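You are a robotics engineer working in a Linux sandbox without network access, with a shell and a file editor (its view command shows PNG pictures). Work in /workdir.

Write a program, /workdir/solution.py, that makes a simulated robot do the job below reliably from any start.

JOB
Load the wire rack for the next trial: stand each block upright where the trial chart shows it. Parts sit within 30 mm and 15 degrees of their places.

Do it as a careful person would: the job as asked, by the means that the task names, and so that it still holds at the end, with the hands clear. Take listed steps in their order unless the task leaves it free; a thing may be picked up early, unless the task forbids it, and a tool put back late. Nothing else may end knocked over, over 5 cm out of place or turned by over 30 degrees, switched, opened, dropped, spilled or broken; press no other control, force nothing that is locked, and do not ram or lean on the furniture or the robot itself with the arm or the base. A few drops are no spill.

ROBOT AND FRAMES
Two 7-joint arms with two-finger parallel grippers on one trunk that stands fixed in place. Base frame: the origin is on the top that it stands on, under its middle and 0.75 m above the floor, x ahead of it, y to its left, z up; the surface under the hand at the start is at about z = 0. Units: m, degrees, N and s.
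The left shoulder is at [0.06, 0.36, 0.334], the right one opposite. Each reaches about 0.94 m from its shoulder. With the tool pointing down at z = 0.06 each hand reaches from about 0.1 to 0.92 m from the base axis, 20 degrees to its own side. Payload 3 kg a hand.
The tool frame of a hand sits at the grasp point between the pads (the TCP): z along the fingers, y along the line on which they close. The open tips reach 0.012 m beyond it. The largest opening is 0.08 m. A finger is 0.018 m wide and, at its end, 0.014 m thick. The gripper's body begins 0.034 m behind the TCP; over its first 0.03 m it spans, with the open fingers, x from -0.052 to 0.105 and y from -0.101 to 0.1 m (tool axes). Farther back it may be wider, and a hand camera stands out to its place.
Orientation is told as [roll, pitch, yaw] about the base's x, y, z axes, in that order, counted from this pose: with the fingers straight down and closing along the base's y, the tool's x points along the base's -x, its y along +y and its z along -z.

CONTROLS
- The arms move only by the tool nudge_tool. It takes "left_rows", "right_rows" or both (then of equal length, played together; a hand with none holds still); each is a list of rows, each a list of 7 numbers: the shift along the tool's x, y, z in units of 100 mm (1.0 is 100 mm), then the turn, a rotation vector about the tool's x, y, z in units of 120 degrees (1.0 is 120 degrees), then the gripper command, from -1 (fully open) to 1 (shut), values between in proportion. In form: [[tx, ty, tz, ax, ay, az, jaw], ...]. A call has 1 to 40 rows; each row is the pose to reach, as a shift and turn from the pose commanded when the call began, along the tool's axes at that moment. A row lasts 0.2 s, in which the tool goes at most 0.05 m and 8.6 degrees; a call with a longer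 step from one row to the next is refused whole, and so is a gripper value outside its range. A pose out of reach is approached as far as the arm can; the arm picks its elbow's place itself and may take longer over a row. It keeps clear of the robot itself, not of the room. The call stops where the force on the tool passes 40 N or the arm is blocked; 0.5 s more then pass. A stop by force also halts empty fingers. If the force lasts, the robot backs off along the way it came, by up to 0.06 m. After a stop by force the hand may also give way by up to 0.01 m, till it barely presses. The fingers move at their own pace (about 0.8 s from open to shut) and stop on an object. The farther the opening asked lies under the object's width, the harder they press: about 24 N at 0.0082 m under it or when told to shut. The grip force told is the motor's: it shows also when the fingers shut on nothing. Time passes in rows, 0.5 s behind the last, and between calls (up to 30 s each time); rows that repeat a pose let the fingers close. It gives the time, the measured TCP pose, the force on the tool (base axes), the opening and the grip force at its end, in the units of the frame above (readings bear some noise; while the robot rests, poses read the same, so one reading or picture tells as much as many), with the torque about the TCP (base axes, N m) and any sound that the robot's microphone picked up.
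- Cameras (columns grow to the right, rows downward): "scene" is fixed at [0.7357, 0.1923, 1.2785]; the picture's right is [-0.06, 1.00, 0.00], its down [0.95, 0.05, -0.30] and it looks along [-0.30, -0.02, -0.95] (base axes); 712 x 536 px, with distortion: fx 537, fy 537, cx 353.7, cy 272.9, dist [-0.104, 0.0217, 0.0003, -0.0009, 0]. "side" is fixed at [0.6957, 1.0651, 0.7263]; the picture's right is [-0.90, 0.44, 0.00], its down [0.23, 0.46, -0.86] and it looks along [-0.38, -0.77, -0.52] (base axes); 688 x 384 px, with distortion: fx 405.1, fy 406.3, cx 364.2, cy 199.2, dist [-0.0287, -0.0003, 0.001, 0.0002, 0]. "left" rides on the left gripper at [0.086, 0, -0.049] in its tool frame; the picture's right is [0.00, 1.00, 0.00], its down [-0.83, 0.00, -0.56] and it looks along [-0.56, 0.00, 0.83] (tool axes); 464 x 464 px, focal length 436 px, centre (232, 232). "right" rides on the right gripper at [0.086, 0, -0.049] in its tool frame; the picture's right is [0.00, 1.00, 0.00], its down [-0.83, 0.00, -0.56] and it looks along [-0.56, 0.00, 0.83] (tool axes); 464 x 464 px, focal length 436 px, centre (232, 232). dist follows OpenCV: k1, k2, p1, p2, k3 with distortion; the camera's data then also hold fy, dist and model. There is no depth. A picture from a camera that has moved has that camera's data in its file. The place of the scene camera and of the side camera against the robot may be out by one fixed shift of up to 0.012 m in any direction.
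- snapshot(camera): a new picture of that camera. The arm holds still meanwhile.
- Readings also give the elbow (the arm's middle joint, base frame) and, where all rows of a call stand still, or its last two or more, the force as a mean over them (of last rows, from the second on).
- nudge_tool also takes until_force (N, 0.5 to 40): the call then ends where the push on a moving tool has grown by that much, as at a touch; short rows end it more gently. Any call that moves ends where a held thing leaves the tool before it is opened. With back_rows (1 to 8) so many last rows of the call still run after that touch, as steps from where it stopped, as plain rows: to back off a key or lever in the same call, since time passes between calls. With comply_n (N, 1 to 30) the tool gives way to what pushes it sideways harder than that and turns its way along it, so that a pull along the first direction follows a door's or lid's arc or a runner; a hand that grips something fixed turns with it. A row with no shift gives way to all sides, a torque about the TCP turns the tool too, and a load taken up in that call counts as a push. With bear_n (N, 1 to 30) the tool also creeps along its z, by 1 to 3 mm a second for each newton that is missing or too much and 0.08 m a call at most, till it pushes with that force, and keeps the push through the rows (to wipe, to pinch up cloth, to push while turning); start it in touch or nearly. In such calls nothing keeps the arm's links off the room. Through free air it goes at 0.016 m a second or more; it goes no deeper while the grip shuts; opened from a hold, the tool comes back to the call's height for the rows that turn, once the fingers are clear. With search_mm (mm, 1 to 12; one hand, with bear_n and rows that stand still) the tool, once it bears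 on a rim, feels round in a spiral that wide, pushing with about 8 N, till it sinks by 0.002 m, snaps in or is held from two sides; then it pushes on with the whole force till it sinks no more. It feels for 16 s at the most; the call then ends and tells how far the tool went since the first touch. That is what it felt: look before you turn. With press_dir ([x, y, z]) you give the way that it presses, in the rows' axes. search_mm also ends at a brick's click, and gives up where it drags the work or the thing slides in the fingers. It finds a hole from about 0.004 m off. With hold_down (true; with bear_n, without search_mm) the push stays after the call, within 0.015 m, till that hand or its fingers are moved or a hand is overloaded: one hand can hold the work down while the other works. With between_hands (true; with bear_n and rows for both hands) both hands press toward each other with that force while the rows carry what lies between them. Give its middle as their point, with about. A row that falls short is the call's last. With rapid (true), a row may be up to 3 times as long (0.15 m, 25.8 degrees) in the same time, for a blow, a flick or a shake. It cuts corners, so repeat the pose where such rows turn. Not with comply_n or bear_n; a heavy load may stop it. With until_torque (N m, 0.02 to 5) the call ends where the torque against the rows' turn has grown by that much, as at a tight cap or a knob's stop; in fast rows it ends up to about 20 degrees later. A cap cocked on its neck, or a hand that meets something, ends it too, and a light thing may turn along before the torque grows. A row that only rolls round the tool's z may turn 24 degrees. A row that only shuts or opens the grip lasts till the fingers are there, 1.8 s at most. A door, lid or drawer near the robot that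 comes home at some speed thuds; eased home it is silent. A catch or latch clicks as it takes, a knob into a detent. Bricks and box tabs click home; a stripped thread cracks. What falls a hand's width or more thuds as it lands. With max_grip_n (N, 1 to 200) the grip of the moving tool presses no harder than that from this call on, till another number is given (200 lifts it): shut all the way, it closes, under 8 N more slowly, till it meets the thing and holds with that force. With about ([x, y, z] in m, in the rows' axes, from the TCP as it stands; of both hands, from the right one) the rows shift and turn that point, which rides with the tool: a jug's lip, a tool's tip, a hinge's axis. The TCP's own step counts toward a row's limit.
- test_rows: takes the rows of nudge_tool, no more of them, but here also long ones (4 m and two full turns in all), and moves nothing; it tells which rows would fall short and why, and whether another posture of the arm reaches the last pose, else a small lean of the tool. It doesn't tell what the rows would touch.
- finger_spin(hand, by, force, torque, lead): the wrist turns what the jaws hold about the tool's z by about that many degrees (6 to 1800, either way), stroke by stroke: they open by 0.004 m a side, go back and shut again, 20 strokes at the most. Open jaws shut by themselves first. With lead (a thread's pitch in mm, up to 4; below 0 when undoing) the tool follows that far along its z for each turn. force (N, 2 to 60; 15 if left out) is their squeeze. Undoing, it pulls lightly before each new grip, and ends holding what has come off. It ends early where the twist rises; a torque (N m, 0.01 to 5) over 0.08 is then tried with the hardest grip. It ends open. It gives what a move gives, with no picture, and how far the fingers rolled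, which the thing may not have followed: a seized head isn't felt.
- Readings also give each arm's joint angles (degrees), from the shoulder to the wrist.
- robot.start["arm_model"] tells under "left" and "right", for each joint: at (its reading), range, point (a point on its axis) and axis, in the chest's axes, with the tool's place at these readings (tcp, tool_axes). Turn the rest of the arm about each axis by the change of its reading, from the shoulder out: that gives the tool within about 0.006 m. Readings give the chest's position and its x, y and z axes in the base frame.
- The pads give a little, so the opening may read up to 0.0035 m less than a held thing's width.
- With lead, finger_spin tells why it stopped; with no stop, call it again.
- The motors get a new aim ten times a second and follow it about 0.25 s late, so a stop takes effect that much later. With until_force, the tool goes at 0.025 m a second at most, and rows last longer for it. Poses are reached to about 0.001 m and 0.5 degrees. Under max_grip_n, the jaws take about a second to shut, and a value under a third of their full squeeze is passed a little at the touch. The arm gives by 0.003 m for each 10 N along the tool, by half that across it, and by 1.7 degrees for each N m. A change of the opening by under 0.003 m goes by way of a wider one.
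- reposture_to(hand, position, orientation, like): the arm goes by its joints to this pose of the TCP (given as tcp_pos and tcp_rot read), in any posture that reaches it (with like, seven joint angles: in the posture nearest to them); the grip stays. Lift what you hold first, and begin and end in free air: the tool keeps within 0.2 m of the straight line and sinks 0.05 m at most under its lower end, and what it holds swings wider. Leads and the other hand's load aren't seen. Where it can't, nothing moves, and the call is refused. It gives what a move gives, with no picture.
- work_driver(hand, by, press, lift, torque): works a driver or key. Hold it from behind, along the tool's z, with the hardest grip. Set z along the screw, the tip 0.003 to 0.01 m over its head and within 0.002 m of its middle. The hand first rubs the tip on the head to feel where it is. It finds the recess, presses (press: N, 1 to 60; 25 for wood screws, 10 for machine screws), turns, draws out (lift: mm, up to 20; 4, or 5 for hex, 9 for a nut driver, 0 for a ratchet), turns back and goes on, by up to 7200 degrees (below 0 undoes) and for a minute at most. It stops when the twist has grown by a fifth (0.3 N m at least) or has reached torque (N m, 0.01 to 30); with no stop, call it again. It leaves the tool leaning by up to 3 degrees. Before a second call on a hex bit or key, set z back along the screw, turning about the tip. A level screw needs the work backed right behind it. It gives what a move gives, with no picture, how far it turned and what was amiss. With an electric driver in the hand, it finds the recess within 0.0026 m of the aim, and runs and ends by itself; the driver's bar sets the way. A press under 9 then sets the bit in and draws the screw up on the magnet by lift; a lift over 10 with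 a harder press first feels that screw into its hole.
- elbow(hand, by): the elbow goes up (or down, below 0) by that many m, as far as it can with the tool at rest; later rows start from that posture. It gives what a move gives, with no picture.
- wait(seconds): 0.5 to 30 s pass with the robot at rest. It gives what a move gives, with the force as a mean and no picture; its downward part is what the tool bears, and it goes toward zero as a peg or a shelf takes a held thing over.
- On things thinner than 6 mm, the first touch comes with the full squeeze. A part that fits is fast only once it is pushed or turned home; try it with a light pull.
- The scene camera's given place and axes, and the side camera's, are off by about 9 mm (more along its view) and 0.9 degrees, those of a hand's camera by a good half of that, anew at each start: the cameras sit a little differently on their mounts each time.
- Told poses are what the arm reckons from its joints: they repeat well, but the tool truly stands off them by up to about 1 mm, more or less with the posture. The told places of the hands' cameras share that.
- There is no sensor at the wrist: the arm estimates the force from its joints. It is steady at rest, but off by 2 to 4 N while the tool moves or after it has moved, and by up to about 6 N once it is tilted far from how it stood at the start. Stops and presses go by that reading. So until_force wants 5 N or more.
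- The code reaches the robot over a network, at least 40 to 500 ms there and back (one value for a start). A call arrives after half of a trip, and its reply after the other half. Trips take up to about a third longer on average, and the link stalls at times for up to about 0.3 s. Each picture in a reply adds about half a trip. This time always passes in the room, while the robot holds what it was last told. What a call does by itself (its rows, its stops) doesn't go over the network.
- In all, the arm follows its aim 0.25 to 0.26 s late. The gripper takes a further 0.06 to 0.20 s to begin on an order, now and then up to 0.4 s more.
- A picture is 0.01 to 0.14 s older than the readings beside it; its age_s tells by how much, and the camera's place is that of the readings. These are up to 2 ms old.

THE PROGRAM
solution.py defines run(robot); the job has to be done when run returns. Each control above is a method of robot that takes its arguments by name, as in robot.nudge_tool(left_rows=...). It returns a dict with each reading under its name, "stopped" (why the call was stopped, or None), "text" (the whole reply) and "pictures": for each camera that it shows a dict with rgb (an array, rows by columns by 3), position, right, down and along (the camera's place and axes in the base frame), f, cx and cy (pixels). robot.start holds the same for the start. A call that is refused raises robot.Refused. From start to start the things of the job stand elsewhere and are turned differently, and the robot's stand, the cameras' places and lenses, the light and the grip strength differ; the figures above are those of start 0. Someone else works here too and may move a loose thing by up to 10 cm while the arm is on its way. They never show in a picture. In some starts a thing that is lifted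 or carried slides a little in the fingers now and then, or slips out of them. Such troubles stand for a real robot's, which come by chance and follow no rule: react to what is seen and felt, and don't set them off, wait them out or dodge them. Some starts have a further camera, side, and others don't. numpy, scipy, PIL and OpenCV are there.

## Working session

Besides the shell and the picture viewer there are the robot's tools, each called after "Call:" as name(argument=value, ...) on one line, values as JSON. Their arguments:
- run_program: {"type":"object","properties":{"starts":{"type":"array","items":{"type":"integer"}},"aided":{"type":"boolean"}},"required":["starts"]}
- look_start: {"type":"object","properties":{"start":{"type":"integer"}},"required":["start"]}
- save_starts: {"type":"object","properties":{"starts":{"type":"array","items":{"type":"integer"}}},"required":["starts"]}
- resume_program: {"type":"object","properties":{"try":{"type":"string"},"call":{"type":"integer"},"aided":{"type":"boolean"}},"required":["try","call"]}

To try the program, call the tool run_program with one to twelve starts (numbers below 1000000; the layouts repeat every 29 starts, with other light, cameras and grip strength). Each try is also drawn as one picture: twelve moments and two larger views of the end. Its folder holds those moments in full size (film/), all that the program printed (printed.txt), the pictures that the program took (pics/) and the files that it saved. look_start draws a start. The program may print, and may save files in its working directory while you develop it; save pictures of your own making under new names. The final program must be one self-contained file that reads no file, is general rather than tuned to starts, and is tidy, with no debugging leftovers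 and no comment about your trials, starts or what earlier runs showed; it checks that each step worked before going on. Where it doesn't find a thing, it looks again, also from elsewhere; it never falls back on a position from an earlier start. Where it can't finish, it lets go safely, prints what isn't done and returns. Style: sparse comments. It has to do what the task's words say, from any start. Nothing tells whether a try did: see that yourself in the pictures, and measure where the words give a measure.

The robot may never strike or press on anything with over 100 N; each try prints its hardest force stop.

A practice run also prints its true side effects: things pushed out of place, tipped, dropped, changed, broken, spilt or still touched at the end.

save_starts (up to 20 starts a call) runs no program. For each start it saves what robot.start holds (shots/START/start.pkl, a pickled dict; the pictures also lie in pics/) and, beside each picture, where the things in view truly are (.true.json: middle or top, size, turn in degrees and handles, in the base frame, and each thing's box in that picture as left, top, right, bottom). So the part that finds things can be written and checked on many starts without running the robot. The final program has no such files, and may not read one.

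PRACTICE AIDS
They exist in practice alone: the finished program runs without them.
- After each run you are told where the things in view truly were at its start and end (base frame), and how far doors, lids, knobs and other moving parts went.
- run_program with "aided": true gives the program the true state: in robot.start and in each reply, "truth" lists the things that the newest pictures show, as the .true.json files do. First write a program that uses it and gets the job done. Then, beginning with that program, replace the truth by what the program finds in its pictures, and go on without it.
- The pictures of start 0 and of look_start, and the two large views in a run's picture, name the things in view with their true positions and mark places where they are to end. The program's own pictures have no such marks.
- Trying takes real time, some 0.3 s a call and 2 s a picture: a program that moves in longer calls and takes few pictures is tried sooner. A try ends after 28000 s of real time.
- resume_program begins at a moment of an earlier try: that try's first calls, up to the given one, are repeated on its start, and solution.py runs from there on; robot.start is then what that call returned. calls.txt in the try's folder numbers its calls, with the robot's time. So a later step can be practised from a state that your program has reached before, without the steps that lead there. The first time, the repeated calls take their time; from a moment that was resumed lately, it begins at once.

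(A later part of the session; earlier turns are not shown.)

```bash
cd /workdir; wc -l src/*.py; cat src/a_geo.py src/b_arm.py
```

```text
   146 src/a_geo.py
   142 src/b_arm.py
   296 src/c_see.py
   141 src/d_rack.py
   121 src/d_read.py
   313 src/e_plan.py
   104 src/f_body.py
   313 src/g_bench.py
   383 src/h_job.py
  1959 total
"""Loads the wire rack with the blocks as the trial chart shows them."""
import itertools
from collections import Counter
from contextlib import suppress

import cv2
import numpy as np
from scipy.ndimage import map_coordinates
from scipy.optimize import linear_sum_assignment
from scipy.spatial.transform import Rotation

SIDES = ("left", "right")
UP = np.array([0.0, 0.0, 1.0])
TOOL_DOWN = np.diag([-1.0, 1.0, -1.0])
BLOCK_HALF = np.array([0.027, 0.027, 0.051])
CORNERS = np.array(list(itertools.product((-1, 1), repeat=3)), float)
EDGES = np.array([(a, b) for a, b in itertools.combinations(range(8), 2) if a ^ b in (1, 2, 4)])
EDGE_SIDES = (CORNERS[EDGES[:, 0]] + CORNERS[EDGES[:, 1]]) / 2
RANDOM = np.random.default_rng(0)


# ---------------------------------------------------------------- geometry

def dot(a, b):
    return np.einsum("...i,...i->...", a, b)


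def norm(v):
    return np.sqrt(dot(v, v))


def unit(v):
    return v / (norm(v)[..., None] + 1e-12)


def turn(axes, degrees):
    return Rotation.from_euler(axes, degrees, degrees=True).as_matrix()


def from_rotvec(v):
    return Rotation.from_rotvec(v.reshape(-1, 3)).as_matrix().reshape(v.shape + (3,))


def to_rotvec(R):
    return Rotation.from_matrix(R.reshape(-1, 3, 3)).as_rotvec().reshape(R.shape[:-1])


def rotate(R, v):
    return np.einsum("...ij,...j->...i", R, v)


def inverse(R):
    return np.swapaxes(R, -1, -2)


def angle_between(a, b):
    return np.degrees(np.arccos(np.clip(dot(unit(a), unit(b)), -1, 1)))


def grid_points(low, high, step):
    return np.array(list(itertools.product(*(np.arange(a, b, step) for a, b in zip(low, high)))))


class Box:
    def __init__(self, centre, axes=np.eye(3), half=BLOCK_HALF):
        self.centre = np.array(centre, float)
        self.axes = np.array(axes, float)
        self.half = np.array(half, float)

    def corners(self):
        return self.world(CORNERS * self.half)

    def world(self, local):
        return self.centre + np.asarray(local) @ self.axes.T

    def local(self, world):
        return (np.asarray(world) - self.centre) @ self.axes

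    def part(self, low, high):
        low, high = np.array(low), np.array(high)
        return Box(self.world((low + high) / 2), self.axes, abs(high - low) / 2)

    def carried(self, p, R):
        """This box, given in a frame at (p, R), in the frame outside."""
        return Box(p + R @ self.centre, R @ self.axes, self.half)

    def seen_from(self, p, R):
        return Box((self.centre - p) @ R, R.T @ self.axes, self.half)

    def distance(self, points):
        beyond = abs(self.local(points)) - self.half
        return norm(np.maximum(beyond, 0)) + np.minimum(beyond.max(-1), 0)


TABLE = Box((0, 0, 0))


def span(low, high):
    return TABLE.part(low, high)


def in_sight(eyes, points, boxes, margin=0.002):
    """Whether the lines from eyes to points pass clear of some boxes."""
    free = np.ones(np.broadcast(eyes, points).shape[:-1], bool)
    for box in boxes:
        start = box.local(eyes)
        ray = box.local(points) - start + 1e-12
        ends = np.stack([(-box.half - margin - start) / ray, (box.half + margin - start) / ray])
        near, far = ends.min(0).max(-1), ends.max(0).min(-1)
        free &= (near > far) | (near > 1) | (far < 0)
    return free


def box_gap(c1, R1, h1, c2, R2, h2):
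    """Widest separating-axis gap between pairs of boxes; below 0 where they overlap."""
    R = inverse(R1) @ R2
    t = rotate(inverse(R1), c2 - c1)
    A = abs(R)
    gap = np.maximum((abs(t) - h1 - rotate(A, h2)).max(-1),
                     (abs(rotate(inverse(R), t)) - h2 - rotate(inverse(A), h1)).max(-1))
    i, j = [1, 2, 0], [2, 0, 1]
    reach = (h1[..., i, None] * A[..., j, :] + h1[..., j, None] * A[..., i, :]
             + h2[..., None, i] * A[..., j] + h2[..., None, j] * A[..., i])
    apart = abs(t[..., j, None] * R[..., i, :] - t[..., i, None] * R[..., j, :]) - reach
    length = np.sqrt(np.maximum(1 - R * R, 1e-4))
    return np.maximum(gap, np.where(length > 0.05, apart / length, -1).max((-1, -2)))


def gap_between(a, b):
    return float(box_gap(a.centre, a.axes, a.half, b.centre, b.axes, b.half))


def swept_gaps(parts, P, R, obstacles, enough=0.03):
    """The least gap between boxes that ride on the poses (P, R) and some obstacles, for each pose."""
    (c1, R1, h1), (c2, R2, h2) = ([np.array(v) for v in zip(*((b.centre, b.axes, b.half) for b in boxes))]
                                  for boxes in (parts, obstacles))
    shape, P, R = P.shape[:-1], P.reshape(-1, 3), R.reshape(-1, 3, 3)
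    centres = P[:, None] + rotate(R[:, None], c1)
    near = np.stack([box.distance(centres) for box in obstacles], -1) < norm(h1)[:, None] + enough
    pose, part, other = np.nonzero(near)
    gaps = np.full(len(P), enough)
    np.minimum.at(gaps, pose, box_gap(centres[pose, part], R[pose] @ R1[part], h1[part],
                                      c2[other], R2[other], h2[other]))
    return gaps.reshape(shape)


# ---------------------------------------------------------------- the robot's body

UPPER, FORE, CROOK, WRIST, TOOL = 0.316, 0.384, 0.0825, 0.088, 0.207
CHAIN = [(0, 0, 0), (0, -1, 0), (0, 1, UPPER), (CROOK, 1, 0), (-CROOK, -1, FORE), (0, 1, 0), (WRIST, 1, 0)]
# link, centre in that link's frame, radius
LINK_BALLS = np.array([
    (0, 0, -0.04, -0.08, 0.062), (1, 0, 0, 0.06, 0.068), (1, 0, 0, -0.06, 0.068), (1, 0, -0.08, 0.035, 0.066),
    (1, 0, -0.15, 0, 0.064), (2, 0, 0, -0.10, 0.062), (2, 0.035, 0.025, -0.055, 0.062), (2, 0.0825, 0.055, 0, 0.06),
    (3, 0, 0, 0.055, 0.06), (3, -0.04, 0.045, 0.03, 0.062), (3, -0.0825, 0.10, 0, 0.061),
    (4, 0, 0, -0.225, 0.06), (4, 0, 0.045, -0.18, 0.05), (4, 0, 0.075, -0.135, 0.038),
    (4, 0, 0.085, -0.09, 0.038), (4, 0, 0.088, -0.045, 0.042), (4, 0, 0.08, 0, 0.056),
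    (5, 0, 0, -0.02, 0.053), (5, 0, 0, 0.015, 0.052), (5, 0.045, 0.015, 0.005, 0.052),
    (5, 0.088, 0.05, 0, 0.05), (5, 0.088, 0.015, 0, 0.05), (5, 0.088, -0.015, 0, 0.048),
    (5, 0.088, -0.045, 0, 0.047), (5, 0.088, -0.075, 0, 0.046)])
BALL_LINKS, BALL_RADII = LINK_BALLS[:, 0].astype(int), LINK_BALLS[:, 4]
SHOULDER_BALLS, WRIST_BALLS = 5, 15
HAND_BALLS = np.array([(0, y, z, 0.031) for y in (-0.08, -0.04, 0, 0.04, 0.08) for z in (-0.052, -0.086)]
                      + [(0, y, z, 0.02) for y in (-0.046, 0.046) for z in (-0.002, -0.022)]
                      + [(-0.033, 0, -0.067, 0.031), (0.05, 0, -0.072, 0.026), (0.086, 0, -0.057, 0.029)])
HAND_BOXES = [span((-0.023, -0.101, -0.104), (0.023, 0.101, -0.034)),
              span((-0.052, -0.017, -0.088), (-0.02, 0.017, -0.047)),
              span((0.02, -0.014, -0.095), (0.06, 0.014, -0.055)),
              span((0.06, -0.016, -0.078), (0.106, 0.016, -0.038))]
STAND = [span((-0.11, -0.04, 0), (0.075, 0.04, 0.115)),
         Box((-0.125, 0, 0.52), turn("y", -17), (0.03, 0.022, 0.45))]
CAMERA_AT = np.array([0.086, 0, -0.049])
CAMERA_AXES = turn("y", -34.1) @ np.array([[0, -1, 0], [1, 0, 0], [0, 0, 1.0]])
OPEN = 0.08


def finger_boxes(opening):
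    return [span((-wide, s * opening / 2, start), (wide, s * (opening / 2 + thick), end)) for s in (-1, 1)
            for wide, thick, start, end in ((0.009, 0.015, -0.008, 0.012), (0.01, 0.021, -0.02, -0.008),
                                            (0.011, 0.026, -0.034, -0.02))]


class KeepOut(Box):
    """Part of the cylinder round an arm's column that the robot's own control keeps the hands out of."""


class Arm:
    """Kinematics of one arm. Postures are in radians, with the same signs for both arms."""

    def __init__(self, name, start):
        self.name = name
        self.side = 1 if name == "left" else -1
        model = start["arm_model"][name]
        self.shoulder = np.array(start["chest position"]) + model["point"][0]
        self.signs = np.array([-self.side, 1, -self.side, -1, -self.side, -1, -self.side])
        limits = self.posture(np.array(model["range"]).T)
        self.low, self.high = limits.min(0), limits.max(0)
        self.high[3], self.low[5] = np.radians([-30, 38])  # short of a straight elbow and a folded wrist
        self.ball_centres = LINK_BALLS[:, 1:4].copy()
        self.ball_centres[np.arange(len(LINK_BALLS)), np.where(BALL_LINKS % 2, 2, 1)] *= -self.side
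        self.boxes = HAND_BOXES + [span((-0.033, 0, -0.142), (0.033, self.side * 0.092, -0.104))]
        self.hand_balls = np.vstack([HAND_BALLS, (0, self.side * 0.064, -0.123, 0.038)])
        x, y, _ = self.shoulder
        self.column = [span((x - 0.07, y - 0.07, 0), (x + 0.07, y + 0.07, 0.15)),
                       span((x - 0.16, y - 0.098, 0), (x + 0.02, y + 0.098, 0.1)),
                       span((x - 0.055, y - 0.055, 0.15), (x + 0.055, y + 0.055, 0.21))]
        self.keep_out = [KeepOut((x, y, 0.105), turn("z", a), (0.102, 0.0273, 0.105)) for a in range(0, 180, 30)]

    def posture(self, reading):
        return np.radians(np.asarray(reading) * self.signs + [0, 0, 0, 0, 0, 180, 0])

    def frames(self, q):
        """Origins and axes of the seven links and the tool, for an array of postures."""
        origins, axes = np.empty(q.shape[:-1] + (8, 3)), np.empty(q.shape[:-1] + (8, 3, 3))
        (x, y, z), p = np.eye(3), self.shoulder
        cos, sin = np.cos(q)[..., None], np.sin(q)[..., None]
        for i, (ahead, twist, along) in enumerate(CHAIN):
            if twist:
                y, z = twist * z, -twist * y
            if ahead or along:
                p = p + ahead * x + along * z
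            x, y = cos[..., i, :] * x + sin[..., i, :] * y, cos[..., i, :] * y - sin[..., i, :] * x
            origins[..., i, :], axes[..., i, :, 0], axes[..., i, :, 1], axes[..., i, :, 2] = p, x, y, z
        origins[..., 7, :], axes[..., 7, :, :] = p + TOOL * z, axes[..., 6, :, :] * (-1, -1, 1)
        return origins, axes

    def tool(self, q):
        origins, axes = self.frames(q)
        return origins[..., 7, :], axes[..., 7, :, :]

    def elbow_height(self, q):
        return self.frames(q)[0][..., 3, 2]

    def balls(self, origins, axes):
        return np.concatenate([origins[..., k, None, :] + self.ball_centres[BALL_LINKS == k] @ inverse(axes[..., k, :, :])
                               for k in range(6)], -2)

    def hand(self, opening):
        return self.boxes + finger_boxes(opening)

    def slack(self, q):
        return (np.minimum(q - self.low, self.high - q) * (1, 1, 1, 2.5, 1, 1.3, 1)).min(-1)

    def postures(self, p, R, count=60):
        """Every way to hold the tool at a pose, sampled along the last joint."""
        q7 = np.linspace(self.low[6], self.high[6], count)
        x6, y6 = np.outer(np.sin(q7), R[:, 1]) - np.outer(np.cos(q7), R[:, 0]), -R[:, 2]
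        z6 = np.cross(x6, y6)
        V = p - TOOL * R[:, 2] - WRIST * x6 - self.shoulder
        a, b = np.hypot(UPPER, CROOK), np.hypot(FORE, CROOK)
        found = []
        with np.errstate(invalid="ignore"):
            q4 = (np.arccos((a * a + b * b - dot(V, V)) / (2 * a * b)) - np.pi
                  - np.arctan(CROOK / UPPER) - np.arctan(CROOK / FORE))
            c, s = np.cos(q4)[:, None], np.sin(q4)[:, None]
            vx, vy = CROOK * (c - 1) + UPPER * s, FORE - CROOK * s + UPPER * c
            for branch in (1, -1):
                q6 = np.arctan2(dot(V, x6), V @ y6) + branch * np.arccos(vy[:, 0] / np.hypot(dot(V, x6), V @ y6))
                y4 = np.sin(q6)[:, None] * x6 + np.cos(q6)[:, None] * y6
                x4 = (V - vy * y4) / vx
                z4 = np.cross(x4, y4)
                x3, z3 = c * x4 - s * y4, s * x4 + c * y4
                found += [np.stack([np.arctan2(m * z3[:, 1], m * z3[:, 0]), m * np.arccos(z3[:, 2]),
                                    np.arctan2(-m * z4[:, 2], -m * x3[:, 2]), q4,
                                    np.arctan2(dot(z6, x4), dot(z6, z4)), q6 % (2 * np.pi), q7], -1) for m in (1, -1)]
            found = np.concatenate(found)
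            return found[self.slack(found) > 0]

    def step(self, q, p, R, wish=0):
        """The least change of the joints toward a pose, as the arm's own control takes it, and the tool's miss."""
        origins, axes = self.frames(q)
        z = axes[:, :7, :, 2]
        J = np.concatenate([np.cross(z, origins[:, 7:] - origins[:, :7]), z], -1)
        twist = R @ inverse(axes[:, 7])
        miss = np.concatenate([p - origins[:, 7], (twist - inverse(twist))[:, [2, 0, 1], [1, 2, 0]] / 2], -1)
        wish = np.broadcast_to(wish, q.shape)
        push = np.linalg.solve(inverse(J) @ J + 1e-6 * np.eye(6), (miss - rotate(inverse(J), wish))[..., None])
        return q + wish + rotate(J, push[..., 0])

    def follow(self, q, P, R):
        """The postures along tool paths (paths by steps), and where the joints would have to jump."""
        track = [q]
        for t in range(P.shape[1]):
            track.append(self.step(self.step(track[-1], P[:, t], R[:, t]), P[:, t], R[:, t]))
        track = np.stack(track, 1)
        return track[:, 1:], abs(np.diff(track, axis=1)).max(-1) > 0.24
```

```bash
cd /workdir; cat src/c_see.py
```

```text
# ---------------------------------------------------------------- seeing boxes

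FLANKS = np.array([-9, -7.5, -6, -4.5, -3, 3, 4.5, 6, 7.5, 9])
ANCHOR_SLACK = np.repeat([0.001, 0.015, 0.0003], 3)
LEVEL_SLACK = np.array([0.0008, 0.01, 0.01, 0.001, 0.001, 0.0012])
MOUNT_PLAY = np.array([0.004, 0.004, 0.008, 0.007, 0.007, 0.009])


class View:
    """One picture with its camera, edge maps and the depth of the robot's own parts."""

    def __init__(self, camera, picture, mount, balls=(), boxes=()):
        self.camera, self.mount = camera, mount
        self.focal = np.array([picture["f"], picture.get("fy", picture["f"])])
        self.middle = np.array([picture["cx"], picture["cy"]]) - 0.5
        self.origin = np.array(picture["position"], float)
        self.told_axes = np.array([picture["right"], picture["down"], picture["along"]], float).T
        rgb = np.ascontiguousarray(picture["rgb"])
        if "dist" in picture:
            K = np.array([[self.focal[0], 0, self.middle[0]], [0, self.focal[1], self.middle[1]], [0, 0, 1]])
            rgb = cv2.undistort(rgb, K, np.array(picture["dist"], float))
        self.rgb = rgb.astype(np.float32)
        self.size = np.array(rgb.shape[1::-1])
        self.log = cv2.GaussianBlur(np.log(self.rgb + 25), (0, 0), 0.9)
        gx, gy = (cv2.Sobel(self.log, cv2.CV_32F, *d) / 8 for d in ((1, 0), (0, 1)))
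        xx, yy, xy = dot(gx, gx), dot(gy, gy), dot(gx, gy)
        floor = max(0.009 ** 2, 4 * float(np.percentile(xx + yy, 30)))
        self.grain = np.dstack([xx - yy, 2 * xy, xx + yy]) / (xx + yy + floor)[..., None]
        self.robot_depth = np.full(rgb.shape[:2], 9, np.float32)
        self.paint(self.robot_depth, balls, boxes)

    def pose(self):
        return self.origin + self.told_axes @ self.mount[:3], self.told_axes @ from_rotvec(self.mount[3:])

    def project(self, points):
        origin, axes = self.pose()
        seen = (points - origin) @ axes
        depth = seen[..., 2]
        return seen[..., :2] / np.maximum(depth, 0.01)[..., None] * self.focal + self.middle, depth

    def rays(self, pixels):
        flat = (pixels - self.middle) / self.focal
        return np.concatenate([flat, np.ones_like(flat[..., :1])], -1) @ self.pose()[1].T

    def paint(self, depth_map, balls=(), boxes=(), grow=3):
        shapes = []
        for centre, radius in balls:
            ring = np.linspace(0, 2 * np.pi, 16, endpoint=False)[:, None]
            ray = centre - self.pose()[0]
            if norm(ray) > 1.2 * radius:
                a = unit(np.cross(ray, (0.3, 0.9, 0.1)))
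                shapes.append(centre + radius * (np.cos(ring) * a + np.sin(ring) * np.cross(unit(ray), a)))
        for points in shapes + [b.corners() for b in boxes]:
            pixels, depth = self.project(points)
            if depth.min() > 0.01:
                hull = cv2.convexHull(np.clip(pixels, -5000, 5000).round().astype(np.int32))
                mask = np.zeros(depth_map.shape, np.uint8)
                cv2.fillConvexPoly(mask, hull, 1)
                cv2.polylines(mask, [hull], True, 1, 2 * grow)
                np.minimum(depth_map, depth.mean(), out=depth_map, where=mask > 0)
        return depth_map

    def index(self, pixels):
        whole = np.clip(pixels + 0.5, 0, self.size - 1).astype(np.int32)
        return whole[..., 1], whole[..., 0]

    def open_at(self, pixels, depth, depth_map=None, border=2):
        depth_map = self.robot_depth if depth_map is None else depth_map
        inside = ((pixels >= border) & (pixels < self.size - 1 - border)).all(-1)
        return inside & (depth > 0.03) & (depth < depth_map[self.index(pixels)])

    def sees(self, points, others=()):
        return self.open_at(*self.project(points)) & in_sight(self.pose()[0], points, others)

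    def sample(self, image, pixels):
        flat = np.asarray(pixels, np.float32).reshape(-1, pixels.shape[-2], 2)
        values = cv2.remap(image, flat, None, cv2.INTER_LINEAR, borderMode=cv2.BORDER_REPLICATE)
        return values.reshape(pixels.shape[:-1] + image.shape[2:])


def calibrate(views, mounts):
    """A first guess of how the hand cameras sit on their mounts, from the features that two pictures share."""
    sift, marks, ends = cv2.SIFT_create(500, contrastThreshold=0.02), [], []
    for view in views:
        points, looks = sift.detectAndCompute(view.rgb.mean(-1).astype(np.uint8), (view.robot_depth > 8).astype(np.uint8))
        if len(points) > 2:
            marks.append((view, view.rays(np.array([p.pt for p in points])) @ view.pose()[1], looks))
    for (a, rays_a, looks_a), (b, rays_b, looks_b) in itertools.combinations(marks, 2):
        sure = [m for m, second in cv2.BFMatcher().knnMatch(looks_a, looks_b, k=2) if m.distance < 0.75 * second.distance]
        ends += [(view.origin, view.told_axes, SIDES.index(view.camera), ray) for m in sure if len(sure) > 5
                 for view, ray in ((a, rays_a[m.queryIdx]), (b, rays_b[m.trainIdx]))]
    if not ends:
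        return
    origin, axes, camera, ray = map(np.array, zip(*ends))

    def misses(x):
        mount = (x.reshape(2, 6) * MOUNT_PLAY)[camera]
        eyes, rays = origin + rotate(axes, mount[:, :3]), unit(rotate(axes, ray + np.cross(mount[:, 3:], ray)))
        base = unit(eyes[1::2] - eyes[::2])
        u, v = np.cross(base, rays[::2]), np.cross(base, rays[1::2])
        return views[0].focal[0] * dot(u, rays[1::2]) / (np.hypot(norm(u), norm(v)) + 1e-9)

    x = np.zeros(12)
    for pixels in np.geomspace(6, 0.8, 14):
        miss = misses(x)
        J = np.array([misses(x + d) - miss for d in 0.01 * np.eye(12)]) / 0.01
        weighted = J * 0.3 / (1 + (miss / pixels) ** 2) ** 2
        x -= np.linalg.solve(weighted @ J.T + np.eye(12), weighted @ miss + x)
    for name, mount in zip(SIDES, x.reshape(2, 6) * MOUNT_PLAY):
        mounts[name][:] = mount


def faces_seen(eye, half):
    """For each edge of a box, how many of its two faces look toward an eye given in the box's frame."""
    return ((eye[..., None, :] * EDGE_SIDES > half) & (EDGE_SIDES != 0)).sum(-1)


class Outliner:
    """Scores box poses by how well their edges lie along the edges of some pictures."""

    def __init__(self, views, blur, known=()):
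        self.layers = [(view, cv2.GaussianBlur(view.grain, (0, 0), blur(view) if callable(blur) else blur),
                        view.paint(view.robot_depth.copy(), boxes=known, grow=2)) for view in views]

    def score(self, centres, axes, half=BLOCK_HALF, marks=(0.25, 0.75)):
        total, weight = np.zeros(len(centres)), np.zeros(len(centres))
        offsets = (CORNERS * half) @ axes.T
        for view, grain, depth_map in self.layers:
            pixel, depth = view.project(centres)
            near = np.flatnonzero((depth > 0.06) & (abs(pixel - view.middle) < view.size * 0.55).all(-1))
            corners = view.project(centres[near, None] + offsets)[0].astype(np.float32)
            a = corners[:, EDGES[:, 0]]
            d = corners[:, EDGES[:, 1]] - a
            square = dot(d, d) + 1e-6
            cos2, sin2 = (d[..., 1] ** 2 - d[..., 0] ** 2) / square, -2 * d[..., 0] * d[..., 1] / square
            faces = faces_seen((view.pose()[0] - centres[near]) @ axes, half)
            worth = np.array([0, 1, 0.5])[faces] * np.minimum(np.sqrt(square) / 25, 1) / (7 * len(marks))
            for t in marks:
                at = a + t * d
                w = worth * view.open_at(at, depth[near, None] - 0.02, depth_map)
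                g = grain[view.index(at)]
                total[near] += dot(w, g[..., 0] * cos2 + g[..., 1] * sin2)
                weight[near] += w.sum(-1)
        return total / (weight + 0.5)


def edge_matches(view, box, others, reach):
    """Points on a box's visible edges, the edges' normals in the picture, and how far off the real edges lie."""
    corners = box.corners()
    faces = faces_seen(box.local(view.pose()[0]), box.half)
    edges = EDGES[faces > 0]
    t = np.linspace(0.12, 0.88, 15).reshape(3, 5)[None, :, :, None]
    points = corners[edges[:, 0], None, None] * (1 - t) + corners[edges[:, 1], None, None] * t
    pixels, depth = view.project(points)
    run = pixels[:, -1, -1] - pixels[:, 0, 0]
    normal = np.repeat(unit(run)[:, None, ::-1] * (1, -1), 3, 1)
    use = view.sees(points, others).all(-1) & (norm(run) > 7)[:, None]
    outer = np.repeat((faces[faces > 0] == 1)[:, None], 3, 1)[use]
    points, pixels, normal, depth = points[use][:, 2], pixels[use], normal[use], depth[use][:, 2]
    if not len(points):
        return None
    scale = np.maximum(view.focal[0] / depth / 1000, 1)[:, None]
    steps = np.linspace(-reach - 1, reach + 1, int(4 * reach) + 5)
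    across = pixels[:, :, None] + (scale * steps)[:, None, :, None] * normal[:, None, None]
    profile = view.sample(view.log, across).mean(1)
    slope = norm(profile[:, 3:] - profile[:, :-3]) / 1.5
    steps = (steps[3:] + steps[:-3]) / 2
    peaks = (slope[:, 1:-1] >= slope[:, :-2]) & (slope[:, 1:-1] >= slope[:, 2:])
    merit = peaks * np.sqrt(slope[:, 1:-1]) / (1 + 1.5 * (steps[1:-1] / reach) ** 2)
    row, k = np.arange(len(points)), merit.argmax(1) + 1
    before, top, after = slope[row, k - 1], slope[row, k], slope[row, k + 1]
    shift = steps[k] + 0.25 * np.clip((after - before) / (2 * top - before - after + 1e-9), -1, 1)
    beside = pixels[:, :, None] + (scale * (shift[:, None] + FLANKS))[:, None, :, None] * normal[:, None, None]
    flanks = np.median(view.sample(view.log, beside).mean(1).reshape(len(points), 2, -1, 3), 2)
    contrast = norm(flanks[:, 0] - flanks[:, 1])
    step = np.clip(contrast / (2 * top + 1e-6), 0, 1)  # a wire looks the same on both sides
    trust = peaks.any(1) * step / (1 + (0.012 / (top + 1e-6)) ** 2) / (1 + outer * (0.06 / (contrast + 1e-6)) ** 2)
    return points, normal, shift, scale[:, 0], trust, np.where(outer, 1, 0.35)


def refine(views, boxes, others=(), reaches=(10, 8, 6, 5, 4, 3, 2, 2), mounts=None, anchor=None):
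    """Fits boxes (and, if given, the cameras' mounts) to the pictures' edges. They rest, or keep near an anchor.

    Returns for each box the share of its outline that was found and the amount of it in view."""
    names = list(mounts or ())
    count = 9 * len(boxes) + 6 * len(names)
    for reach in reaches:
        H, g = np.zeros((count, count)), np.zeros(count)
        found, shown = np.zeros(len(boxes)), np.zeros(len(boxes))
        for i, box in enumerate(boxes):
            own = np.arange(9 * i, 9 * i + 9)
            rest = [b for b in [*boxes, *others] if b is not box]
            offsets = np.reshape([b.centre - box.centre for b in rest], (-1, 3))
            radii = np.array([norm(b.half) + norm(box.half) for b in rest])
            for view in views:
                pixel, depth = view.project(box.centre)
                if depth < 0.05 or (abs(pixel - view.middle) > view.size * 0.6).any():
                    continue
                near = norm(np.cross(offsets, unit(view.origin - box.centre))) < radii
                match = edge_matches(view, box, list(itertools.compress(rest, near)), reach)
                if match is None:
                    continue
                points, normal, shift, scale, trust, worth = match
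                origin, axes = view.pose()
                seen = (points - origin) @ axes
                lever = normal * view.focal / (seen[:, 2] * scale)[:, None]
                by_seen = np.column_stack([lever, -dot(lever, seen[:, :2]) / seen[:, 2]])
                by_point = by_seen @ axes.T
                J = [by_point, np.cross(points - box.centre, by_point),
                     by_point @ box.axes * box.local(points) / box.half]
                columns = own
                if view.camera in names:
                    J += [-by_seen, np.cross(by_seen, seen)]
                    columns = np.r_[own, 9 * len(boxes) + 6 * names.index(view.camera) + np.arange(6)]
                J = np.hstack(J)
                w = trust * worth / (1 + (shift / (0.4 * reach)) ** 2) * 0.5
                H[np.ix_(columns, columns)] += (J.T * w) @ J
                g[columns] += J.T @ (w * shift)
                found[i] += (worth * trust / (1 + (shift / (0.7 * reach)) ** 4)).sum()
                shown[i] += worth.sum()
            J, miss = box.tie_to(anchor) if anchor else box.tie_to_level()
            H[np.ix_(own, own)] += J.T @ J + np.diag(np.repeat([0.02, 0.3, 0.02], 3) ** -2.0)
            g[own] += J.T @ miss
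        for k, name in enumerate(names):
            own = 9 * len(boxes) + 6 * k + np.arange(6)
            H[own, own] += MOUNT_PLAY ** -2
            g[own] -= MOUNT_PLAY ** -2 * mounts[name]
        step = np.linalg.solve(H, g)
        for box, d in zip(boxes, step[:9 * len(boxes)].reshape(-1, 9)):
            box.centre, box.axes, box.half = box.centre + d[:3], from_rotvec(d[3:6]) @ box.axes, box.half + d[6:]
        for name, d in zip(names, step[9 * len(boxes):].reshape(-1, 6)):
            mounts[name] += d
    return found / (shown + 1e-9), shown / 20


class Block(Box):
    """A block and the level that it rests on: a frame whose xy plane is the table or a shelf."""

    def __init__(self, centre, axes, level, half=BLOCK_HALF):
        super().__init__(centre, axes, half)
        self.level, self.slot = level, None
        self.sides, self.strips, self.numbered = [], [], [True] * 4

    def put(self, box):
        self.centre, self.axes, self.half = box.centre, box.axes, box.half

    def turned(self, axis="z", degrees=0):
        """The same box with its sides named anew."""
        R = turn(axis, degrees)
        return Block(self.centre, self.axes @ R, self.level, self.half @ abs(R))

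    def upright(self):
        return self.axes[:, 2] @ self.level.axes[:, 2] > 0.98

    def settled(self):
        """The same block, raised or lowered till it touches its level."""
        up = self.level.axes[:, 2]
        sink = self.level.local(self.centre)[2] - abs(up @ self.axes) @ self.half
        return Block(self.centre - sink * up, self.axes, self.level, self.half)

    def tie_to(self, anchor):
        miss = np.r_[anchor.centre - self.centre, to_rotvec(anchor.axes @ self.axes.T), anchor.half - self.half]
        return np.diag(1 / ANCHOR_SLACK), miss / ANCHOR_SLACK

    def tie_to_level(self):
        """The lowest corner touches the level, a face too unless the block leans, and the size is the usual one."""
        up = self.level.axes[:, 2]
        rise = up @ self.axes
        k = abs(rise).argmax()
        J, miss = np.zeros((6, 9)), np.zeros(6)
        J[0, :3], J[0, 6:], miss[0] = up, -abs(rise), abs(rise) @ self.half - self.level.local(self.centre)[2]
        if abs(rise[k]) > 0.98:
            J[1:3, 3:6] = self.level.axes[:, :2].T
            miss[1:3] = J[1:3, 3:6] @ np.cross(self.axes[:, k] * np.sign(rise[k]), up)
        J[3:, 6:], miss[3:] = np.eye(3), BLOCK_HALF - self.half
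        return J / LEVEL_SLACK[:, None], miss / LEVEL_SLACK


def resting_poses(level, tilt):
    """The height of the middle of a block that rests tilted by some degrees, and the turns to try for it."""
    yaws = {0: range(0, 90, 13), 90: range(0, 180, 12)}.get(tilt, range(0, 360, 12))
    return abs(turn("y", tilt)[2]) @ BLOCK_HALF, [level.axes @ turn("yz", (tilt, yaw)) for yaw in yaws]


def propose(outliner, level, spots, height, turns, most):
    """The best block poses on a level, one for each place, among the given spots (level xy)."""
    centres = level.world(np.column_stack([spots, np.full(len(spots), height)]))
    scores = np.array([outliner.score(centres, axes) for axes in turns])
    best, blocks = scores.max(0), []
    while len(blocks) < most and best.max() > 0.15:
        i = best.argmax()
        blocks.append(Block(centres[i], turns[scores[:, i].argmax()], level))
        best[norm(centres - centres[i]) < 0.03] = 0
    return blocks
```

```bash
cd /workdir; cat src/g_bench.py
```

```text
# ---------------------------------------------------------------- keeping track of the table

# camera place, heading and angle from straight down, for the left arm; the right arm mirrors them
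OVERVIEW = [((0.28, 0.22, 0.68), 80, 30), ((0.30, 0.13, 0.70), 0, 0), ((0.24, 0.2, 0.70), 0, 28),
            ((0.24, 0.42, 0.70), -20, 28), ((0.30, 0.35, 0.70), 0, 0), ((0.28, 0.55, 0.68), -90, 30),
            ((0.30, 0.56, 0.70), 0, 0)]
CLUTTER = span((-0.1, -1, 0), (1, 1, 0.115))
UNSEEN = [CLUTTER, span((0.43, -0.35, 0), (1, 0.9, 0.52)), span((0.35, -1, 0), (1, 0.1, 0.28)),
          span((-0.1, 0.66, 0), (0.7, 1.1, 0.57))]
BEHIND = span((-1, -2, 0), (-0.25, 2, 0.5))
TABLE_SPOTS = grid_points((0, -0.7), (0.7, 0.9), 0.007)
SHELF_SPOTS = grid_points((-0.06, -0.21), (0.045, 0.21), 0.005)
CLOSE_BY = grid_points((-0.024, -0.024), (0.025, 0.025), 0.003)
AROUND = grid_points((-0.11, -0.11), (0.11, 0.11), 0.005)
RACK_SHOWS, CHART_SHOWS = 0.38, 0.55


def camera_pose(eye, heading, angle):
    R = turn("yz", (34.1 - angle, heading)) @ TOOL_DOWN
    return np.array(eye) - R @ CAMERA_AT, R


def outlooks(target, headings, angles, distances):
    """Camera places round a point, and the tool's poses for them."""
    ways = [(target - distance * turn("yz", (-angle, heading)) @ -UP, heading, angle)
            for heading in headings for angle in angles for distance in distances]
    return np.array([way[0] for way in ways]), [camera_pose(*way) for way in ways]


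def seems_moved(old, new, views):
    """Whether two poses of a block look more than a few millimetres apart in any picture."""
    (a, depth), (b, _) = (map(np.array, zip(*(v.project(box.corners()) for v in views))) for box in (old, new))
    return (norm(a - b) * depth / views[0].focal[0]).mean(1).max() > 0.0045


class Bench:
    """What is known of the things on the table, and the looking that keeps it up to date."""

    def __init__(self, robot):
        self.body = Body(robot)
        self.arms = list(self.body.arms.values())
        self.blocks, self.labels, self.rack, self.chart = [], [], None, None
        self.busy = set(self.arms)
        self.furnish()

    def complete(self):
        return len(self.blocks) == len(TILES)

    def furnish(self, wary=False):
        """Sets up the obstacles that stand still. When wary, it allows for a block anywhere on the table or the rack."""
        boxes = self.rack.boxes() + self.rack.furniture() + self.chart.boxes() if self.rack else UNSEEN
        trunk = STAND + [b for arm in self.arms for b in arm.column[1:2] + arm.keep_out]
        self.fixed = self.solid = Room(boxes + trunk + [BEHIND])
        if wary:
            room = Room([CLUTTER, self.rack.shelves[0].part((FRONT, -RAIL, 0), (BACK, RAIL, 0.11))], base=self.solid)
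            for arm in self.arms:
                if Mover(arm, room).ease(self.body.posture(arm)) < 1:
                    self.park(arm)
            self.fixed = room

    def room(self, arm=None, without=None):
        balls = self.body.balls(self.body.other(arm)) if arm else ()
        return Room(self.besides(without), balls, self.fixed)

    def besides(self, block):
        return [b for b in self.blocks if b is not block]

    def screens(self, block=None):
        """What may stand between a camera and a block."""
        return self.besides(block) + self.rack.boxes() + self.chart.boxes()[1:]

    # -------- moving an empty hand

    def go_to(self, arm, poses, costs=None, alone=True):
        """Takes an empty hand to one of some poses in free air. Returns whether it got there."""
        P, R = (np.array(v)[:, None] for v in zip(*poses))
        goal = Goal(Mover(arm, self.room(None if alone else arm)), P, R, costs)
        if goal:
            if alone:
                self.park(self.body.other(arm))
                goal.mover = Mover(arm, self.room(arm))
            self.busy.add(arm)
            with suppress(Halted):
                self.body.travel(goal)
                return True
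        return False

    def park(self, arm):
        poses = [((x, arm.side * 0.52, 0.66), turn("z", arm.side * a) @ TOOL_DOWN) for x in (0.26, 0.32) for a in (-30, 0, 30)]
        if arm in self.busy and any(self.go_to(arm, poses, alone=False) for _ in range(2)):
            self.busy.discard(arm)

    def rise(self, arm):
        """Lifts a hand from wherever it starts to above all that may stand on the table."""
        p, R = self.body.pose(arm)
        inward = unit((arm.shoulder - p) * (1, 1, 0))
        mover = Mover(arm, Room([]))
        for slant in (0, 0.3, 0.6, 1):
            P = p + np.linspace(0, max(0.63 - p[2], 0), 12)[:, None] * (UP + slant * inward)
            if mover.ease_along(self.body.posture(arm)[None], P[None], np.tile(R, (1, 12, 1, 1)))[0] > 1.5:
                with suppress(Halted):
                    self.body.move(arm, P[-1:], [R])
                return

    # -------- taking pictures

    def look(self, target, poses, costs):
        """A list with a picture from one of some poses, or an empty one if no arm gets there."""
        usable = np.flatnonzero(np.isfinite(costs))
        for arm in sorted(self.arms, key=lambda a: norm(a.shoulder - target) - 0.25 * (a in self.busy)):
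            if len(usable) and self.go_to(arm, [poses[i] for i in usable], costs[usable]):
                return [self.body.view(arm)]
        return []

    def look_at(self, target, headings, angles, distances):
        eyes, poses = outlooks(target, headings, angles, distances)
        free = in_sight(eyes, target + 0.08 * unit(eyes - target), self.screens(), 0.01)
        return self.look(target, poses, np.where(free, 5 * norm(eyes - target), np.inf))

    def overview(self, stray):
        """Pictures of the whole table from above, the places varied by up to `stray` metres."""
        views = []
        for arm in self.arms:
            for eye, heading, angle in OVERVIEW:
                eye = np.multiply(eye, (1, arm.side, 1)) + RANDOM.uniform(-stray, stray, 3) * (1, 1, 0.3)
                poses = [camera_pose(eye, arm.side * heading + a, angle) for a in (0, -20, 20)]
                if self.go_to(arm, poses, np.array([0, 3, 3])):
                    views.append(self.body.view(arm))
        return views

    def shelf_views(self):
        return [view for side, z in ((1, 0.14), (1, -0.08), (-1, -0.08), (-1, 0.14)) for view in
                self.look_at(self.rack.world((FRONT, 0.04 * side, z)), self.rack.place[2] - side * np.array([15, 25, 35]),
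                             (55, 65, 75), (0.38, 0.44))]

    def views_round(self, spot):
        return [view for heading in (-60, 0, 60) for view in
                self.look_at(spot, heading + np.array([-20, 0, 20]), (25, 40), (0.38, 0.45))]

    # -------- finding things

    def survey(self):
        """Finds the cameras' mounts, the rack, the chart and the blocks. Returns whether the chart could be read."""
        views = []
        for arm in self.arms:
            self.rise(arm)
        for stray in (0, 0.06, 0.1):
            views += self.overview(stray)
            calibrate(views, self.body.mounts)
            self.blocks = []
            self.accept(views, propose(Outliner(views, 2), TABLE, TABLE_SPOTS, *resting_poses(TABLE, 0), 20))
            refine(views, self.blocks, reaches=(5, 4, 3, 2, 2), mounts=self.body.mounts)
            (rack, rack_score), (chart, chart_score) = find_rack(views), find_chart(views)
            if rack_score > RACK_SHOWS and chart_score > CHART_SHOWS:
                self.rack, self.chart = rack, chart
                self.blocks = [block for block in self.blocks if not self.in_rack(block.centre)]
                self.furnish(wary=True)
                if self.read_chart(views):
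                    self.search(views)
                    self.identify(views, self.body.mounts)
                    return True
        return False

    def in_rack(self, points):
        """Whether points are over the bottom shelf."""
        return (abs(self.rack.shelves[2].local(points)[..., :2]) < (BACK, RAIL)).all(-1)

    def fits_in(self, block):
        solid = STAND + [arm.column[0] for arm in self.arms] + (self.rack.boxes() if self.rack else [])
        return not self.complete() and all(gap_between(block, b) > -0.008 for b in self.blocks + solid)

    def accept(self, views, likely):
        """Takes on those of some likely blocks whose outlines show. Returns the doubtful ones, the best first."""
        rated = {}
        for block in likely:
            found, shown = refine(views, [block], self.blocks)
            rated[block] = found[0] * shown[0] / (shown[0] + 0.15)
        likely = sorted(likely, key=rated.get, reverse=True)
        for block in likely:
            if rated[block] > 0.62 and self.fits_in(block):
                self.blocks.append(block)
        return [block for block in likely if rated[block] > 0.42 and self.fits_in(block)]

    def proposals(self, views, tilts):
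        outliner = Outliner(views, lambda view: 1.3 / max(view.origin[2], 0.25), self.blocks)
        table = TABLE_SPOTS[~self.in_rack(np.pad(TABLE_SPOTS, ((0, 0), (0, 1))))]
        for level, tilt in itertools.product([TABLE] + self.rack.shelves, tilts):
            spots = table if level is TABLE else SHELF_SPOTS
            if tilt % 90 and level is TABLE:
                spots = spots[Room(self.blocks, base=self.solid).distance(np.c_[spots, np.full(len(spots), 0.08)]) < 0.055]
            yield from propose(outliner, level, spots, *resting_poses(level, tilt), 2 if tilt % 90 else 5)

    def search(self, views):
        """Looks for missing blocks, standing, lying or leaning, in some pictures and then in more that it adds to them."""
        for more, tilts in ((list, (0, 90)), (self.shelf_views, (0, 90)), (lambda: self.overview(0.03), (0, 90)),
                            (list, (20, 40, 55, 70)), (lambda: self.overview(0.1), (0, 90, 30, 60))):
            if not self.complete():
                self.furnish(wary=True)
                views += more()
                for block in self.accept(views, list(self.proposals(views, tilts)))[:2]:
                    if self.fits_in(block):
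                        self.blocks.append(block)
                        if not self.looks_real(block, views):
                            self.blocks.remove(block)
        self.furnish()

    def refit(self, block, views):
        """A known block as new pictures show it, or None if it has left its place."""
        views = sorted((v for v in views if v.sees(block.world(CORNERS * block.half / 2), self.besides(block)).mean() > 0.3),
                       key=lambda v: norm(v.origin - block.centre))[:4]
        level, (*spot, height), screens = block.level, block.level.local(block.centre), self.screens(block)
        stayed = block.turned()
        found, shown = np.ravel(refine(views, [stayed], screens, (8, 6, 5, 4), anchor=block))
        if shown < 0.4 or found > 0.84:
            return stayed
        outliner = Outliner(views, lambda view: 0.7 / norm(view.origin - block.centre), self.besides(block))
        turns = [from_rotvec(np.radians(a) * level.axes[:, 2]) @ block.axes for a in range(-18, 19, 6)]
        near = propose(outliner, level, spot + CLOSE_BY, height, turns, 1)
        far = [b for tilt in (0, 90) for b in propose(outliner, level, spot + AROUND, *resting_poses(level, tilt), 2)]
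        best, least = (stayed if found > 0.44 else None), max(found + 0.12, 0.7)
        for rival in near + far:
            share, shown = np.ravel(refine(views, [rival], screens, (10, 8, 6, 5, 4, 4)))
            if share > least and shown > 0.6 and all(gap_between(rival, other) > -0.008 for other in screens):
                least = share + 0.05
                best = None if rival in far else rival if seems_moved(block, rival, views) else stayed
        return best

    def review(self, spots=()):
        """Looks at the rack and round some spots again, and searches for the blocks that have moved."""
        self.furnish(wary=True)
        views = [view for spot in spots for view in self.views_round(spot)] + self.shelf_views()
        rack, score = RodFinder(Rack, views, 1.8, self.blocks).best([self.rack.place])
        if score < RACK_SHOWS:
            views += self.overview(0)
            rack, score = max((rack, score), find_rack(views), key=lambda found: found[1])
        for block in self.blocks:
            block.level = dict(zip(self.rack.shelves, rack.shelves)).get(block.level, TABLE)
        self.rack = rack
        for block in list(self.blocks):
            seen = self.refit(block, views)
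            if seen:
                block.put(seen)
            else:
                self.blocks.remove(block)
        self.search(views)
        self.identify(views)

    # -------- telling the blocks apart

    def read_chart(self, views):
        tiles, headings = [Panel(0.016, 0.018) for _ in TILES], self.chart.place[2] + np.arange(45, 136, 15)
        for _ in range(3):
            new = self.look_at(self.chart.centre, headings, (30, 45, 60), (0.4, 0.46, 0.52))
            chart = RodFinder(Chart, new, 1.8).best([self.chart.place])[0] if new else self.chart
            for view in new or views:
                for tile, at in zip(tiles, chart.world(TILES + (0, 0.001, 0))):
                    tile.study(Box(at, chart.axes), view, self.blocks + [self.rack])
            if min(tile.sharpness for tile in tiles) > 0.5:
                self.labels = [Label(tile) for tile in tiles]
                return True
            headings = RANDOM.permutation(headings)[:4]
        return False

    def study(self, block, views):
        """Takes the sharpest pictures of a block's sides from some views. Returns how sharp they are."""
        block.sides, block.strips = ([Panel(*size) for _ in range(4)] for size in ((0.02, 0.03), (0.015, 0.048)))
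        screens = self.screens(block)
        for view in sorted(views, key=lambda v: norm(v.origin - block.centre)):
            for panel, frame in zip(block.sides + block.strips, 2 * side_frames(block)):
                panel.study(frame, view, screens)
        return np.array([side.sharpness for side in block.sides])

    def inspect(self, block, views):
        """Looks at a block from nearby till two of its sides have been seen sharply. Returns whether it was seen."""
        known = self.study(block, views)
        eyes, poses = outlooks(block.centre, range(0, 360, 15), (35, 50, 62, 75), (0.2, 0.24))
        offered = np.array([side.sharpness_from(frame, eyes, views[0].focal[0], self.screens(block))
                            for side, frame in zip(block.sides, side_frames(block))]).T
        for _ in range(3):
            if np.sort(known)[2] >= SHARP_ENOUGH:
                break
            now, then = (np.sort(np.minimum(s, 1.2 * SHARP_ENOUGH))[..., 2:].sum(-1)
                         for s in (known, np.maximum(known, offered)))
            new = self.look(block.centre, poses, np.where(then > now + 0.2, 12 * (then.max() - then), np.inf))
            views += new
            if not self.refit(block, new):
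                return False
            known = self.study(block, views)
        return known.any()

    def free_slots(self):
        return sorted(set(range(len(TILES))) - {b.slot for b in self.blocks})

    def looks_real(self, block, views):
        """Whether a doubtful outline, seen from nearby, has the colour and number of a missing block."""
        return self.inspect(block, views) and any(self.labels[slot].fits(block) for slot in self.free_slots())

    def identify(self, views, mounts=None):
        """Fits each new block to close pictures and gives it the free slot whose tile it matches."""
        for block in sorted((b for b in self.blocks if b.slot is None), key=lambda b: b.centre[1]):
            if not self.inspect(block, views):
                self.blocks.remove(block)
        new, free = [b for b in self.blocks if b.slot is None], self.free_slots()
        if new:
            refine(views, new, [b for b in self.screens() if b not in new], (3, 2, 2), mounts)
        for block in list(new):
            if not self.study(block, views).any():
                new.remove(block)
                self.blocks.remove(block)
        costs = np.reshape([self.labels[slot].mismatch(block) for block in new for slot in free], (len(new), len(free)))
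        for i, j in zip(*linear_sum_assignment(costs)):
            new[i].slot = free[j]
            self.labels[free[j]].adopt(new[i])
```

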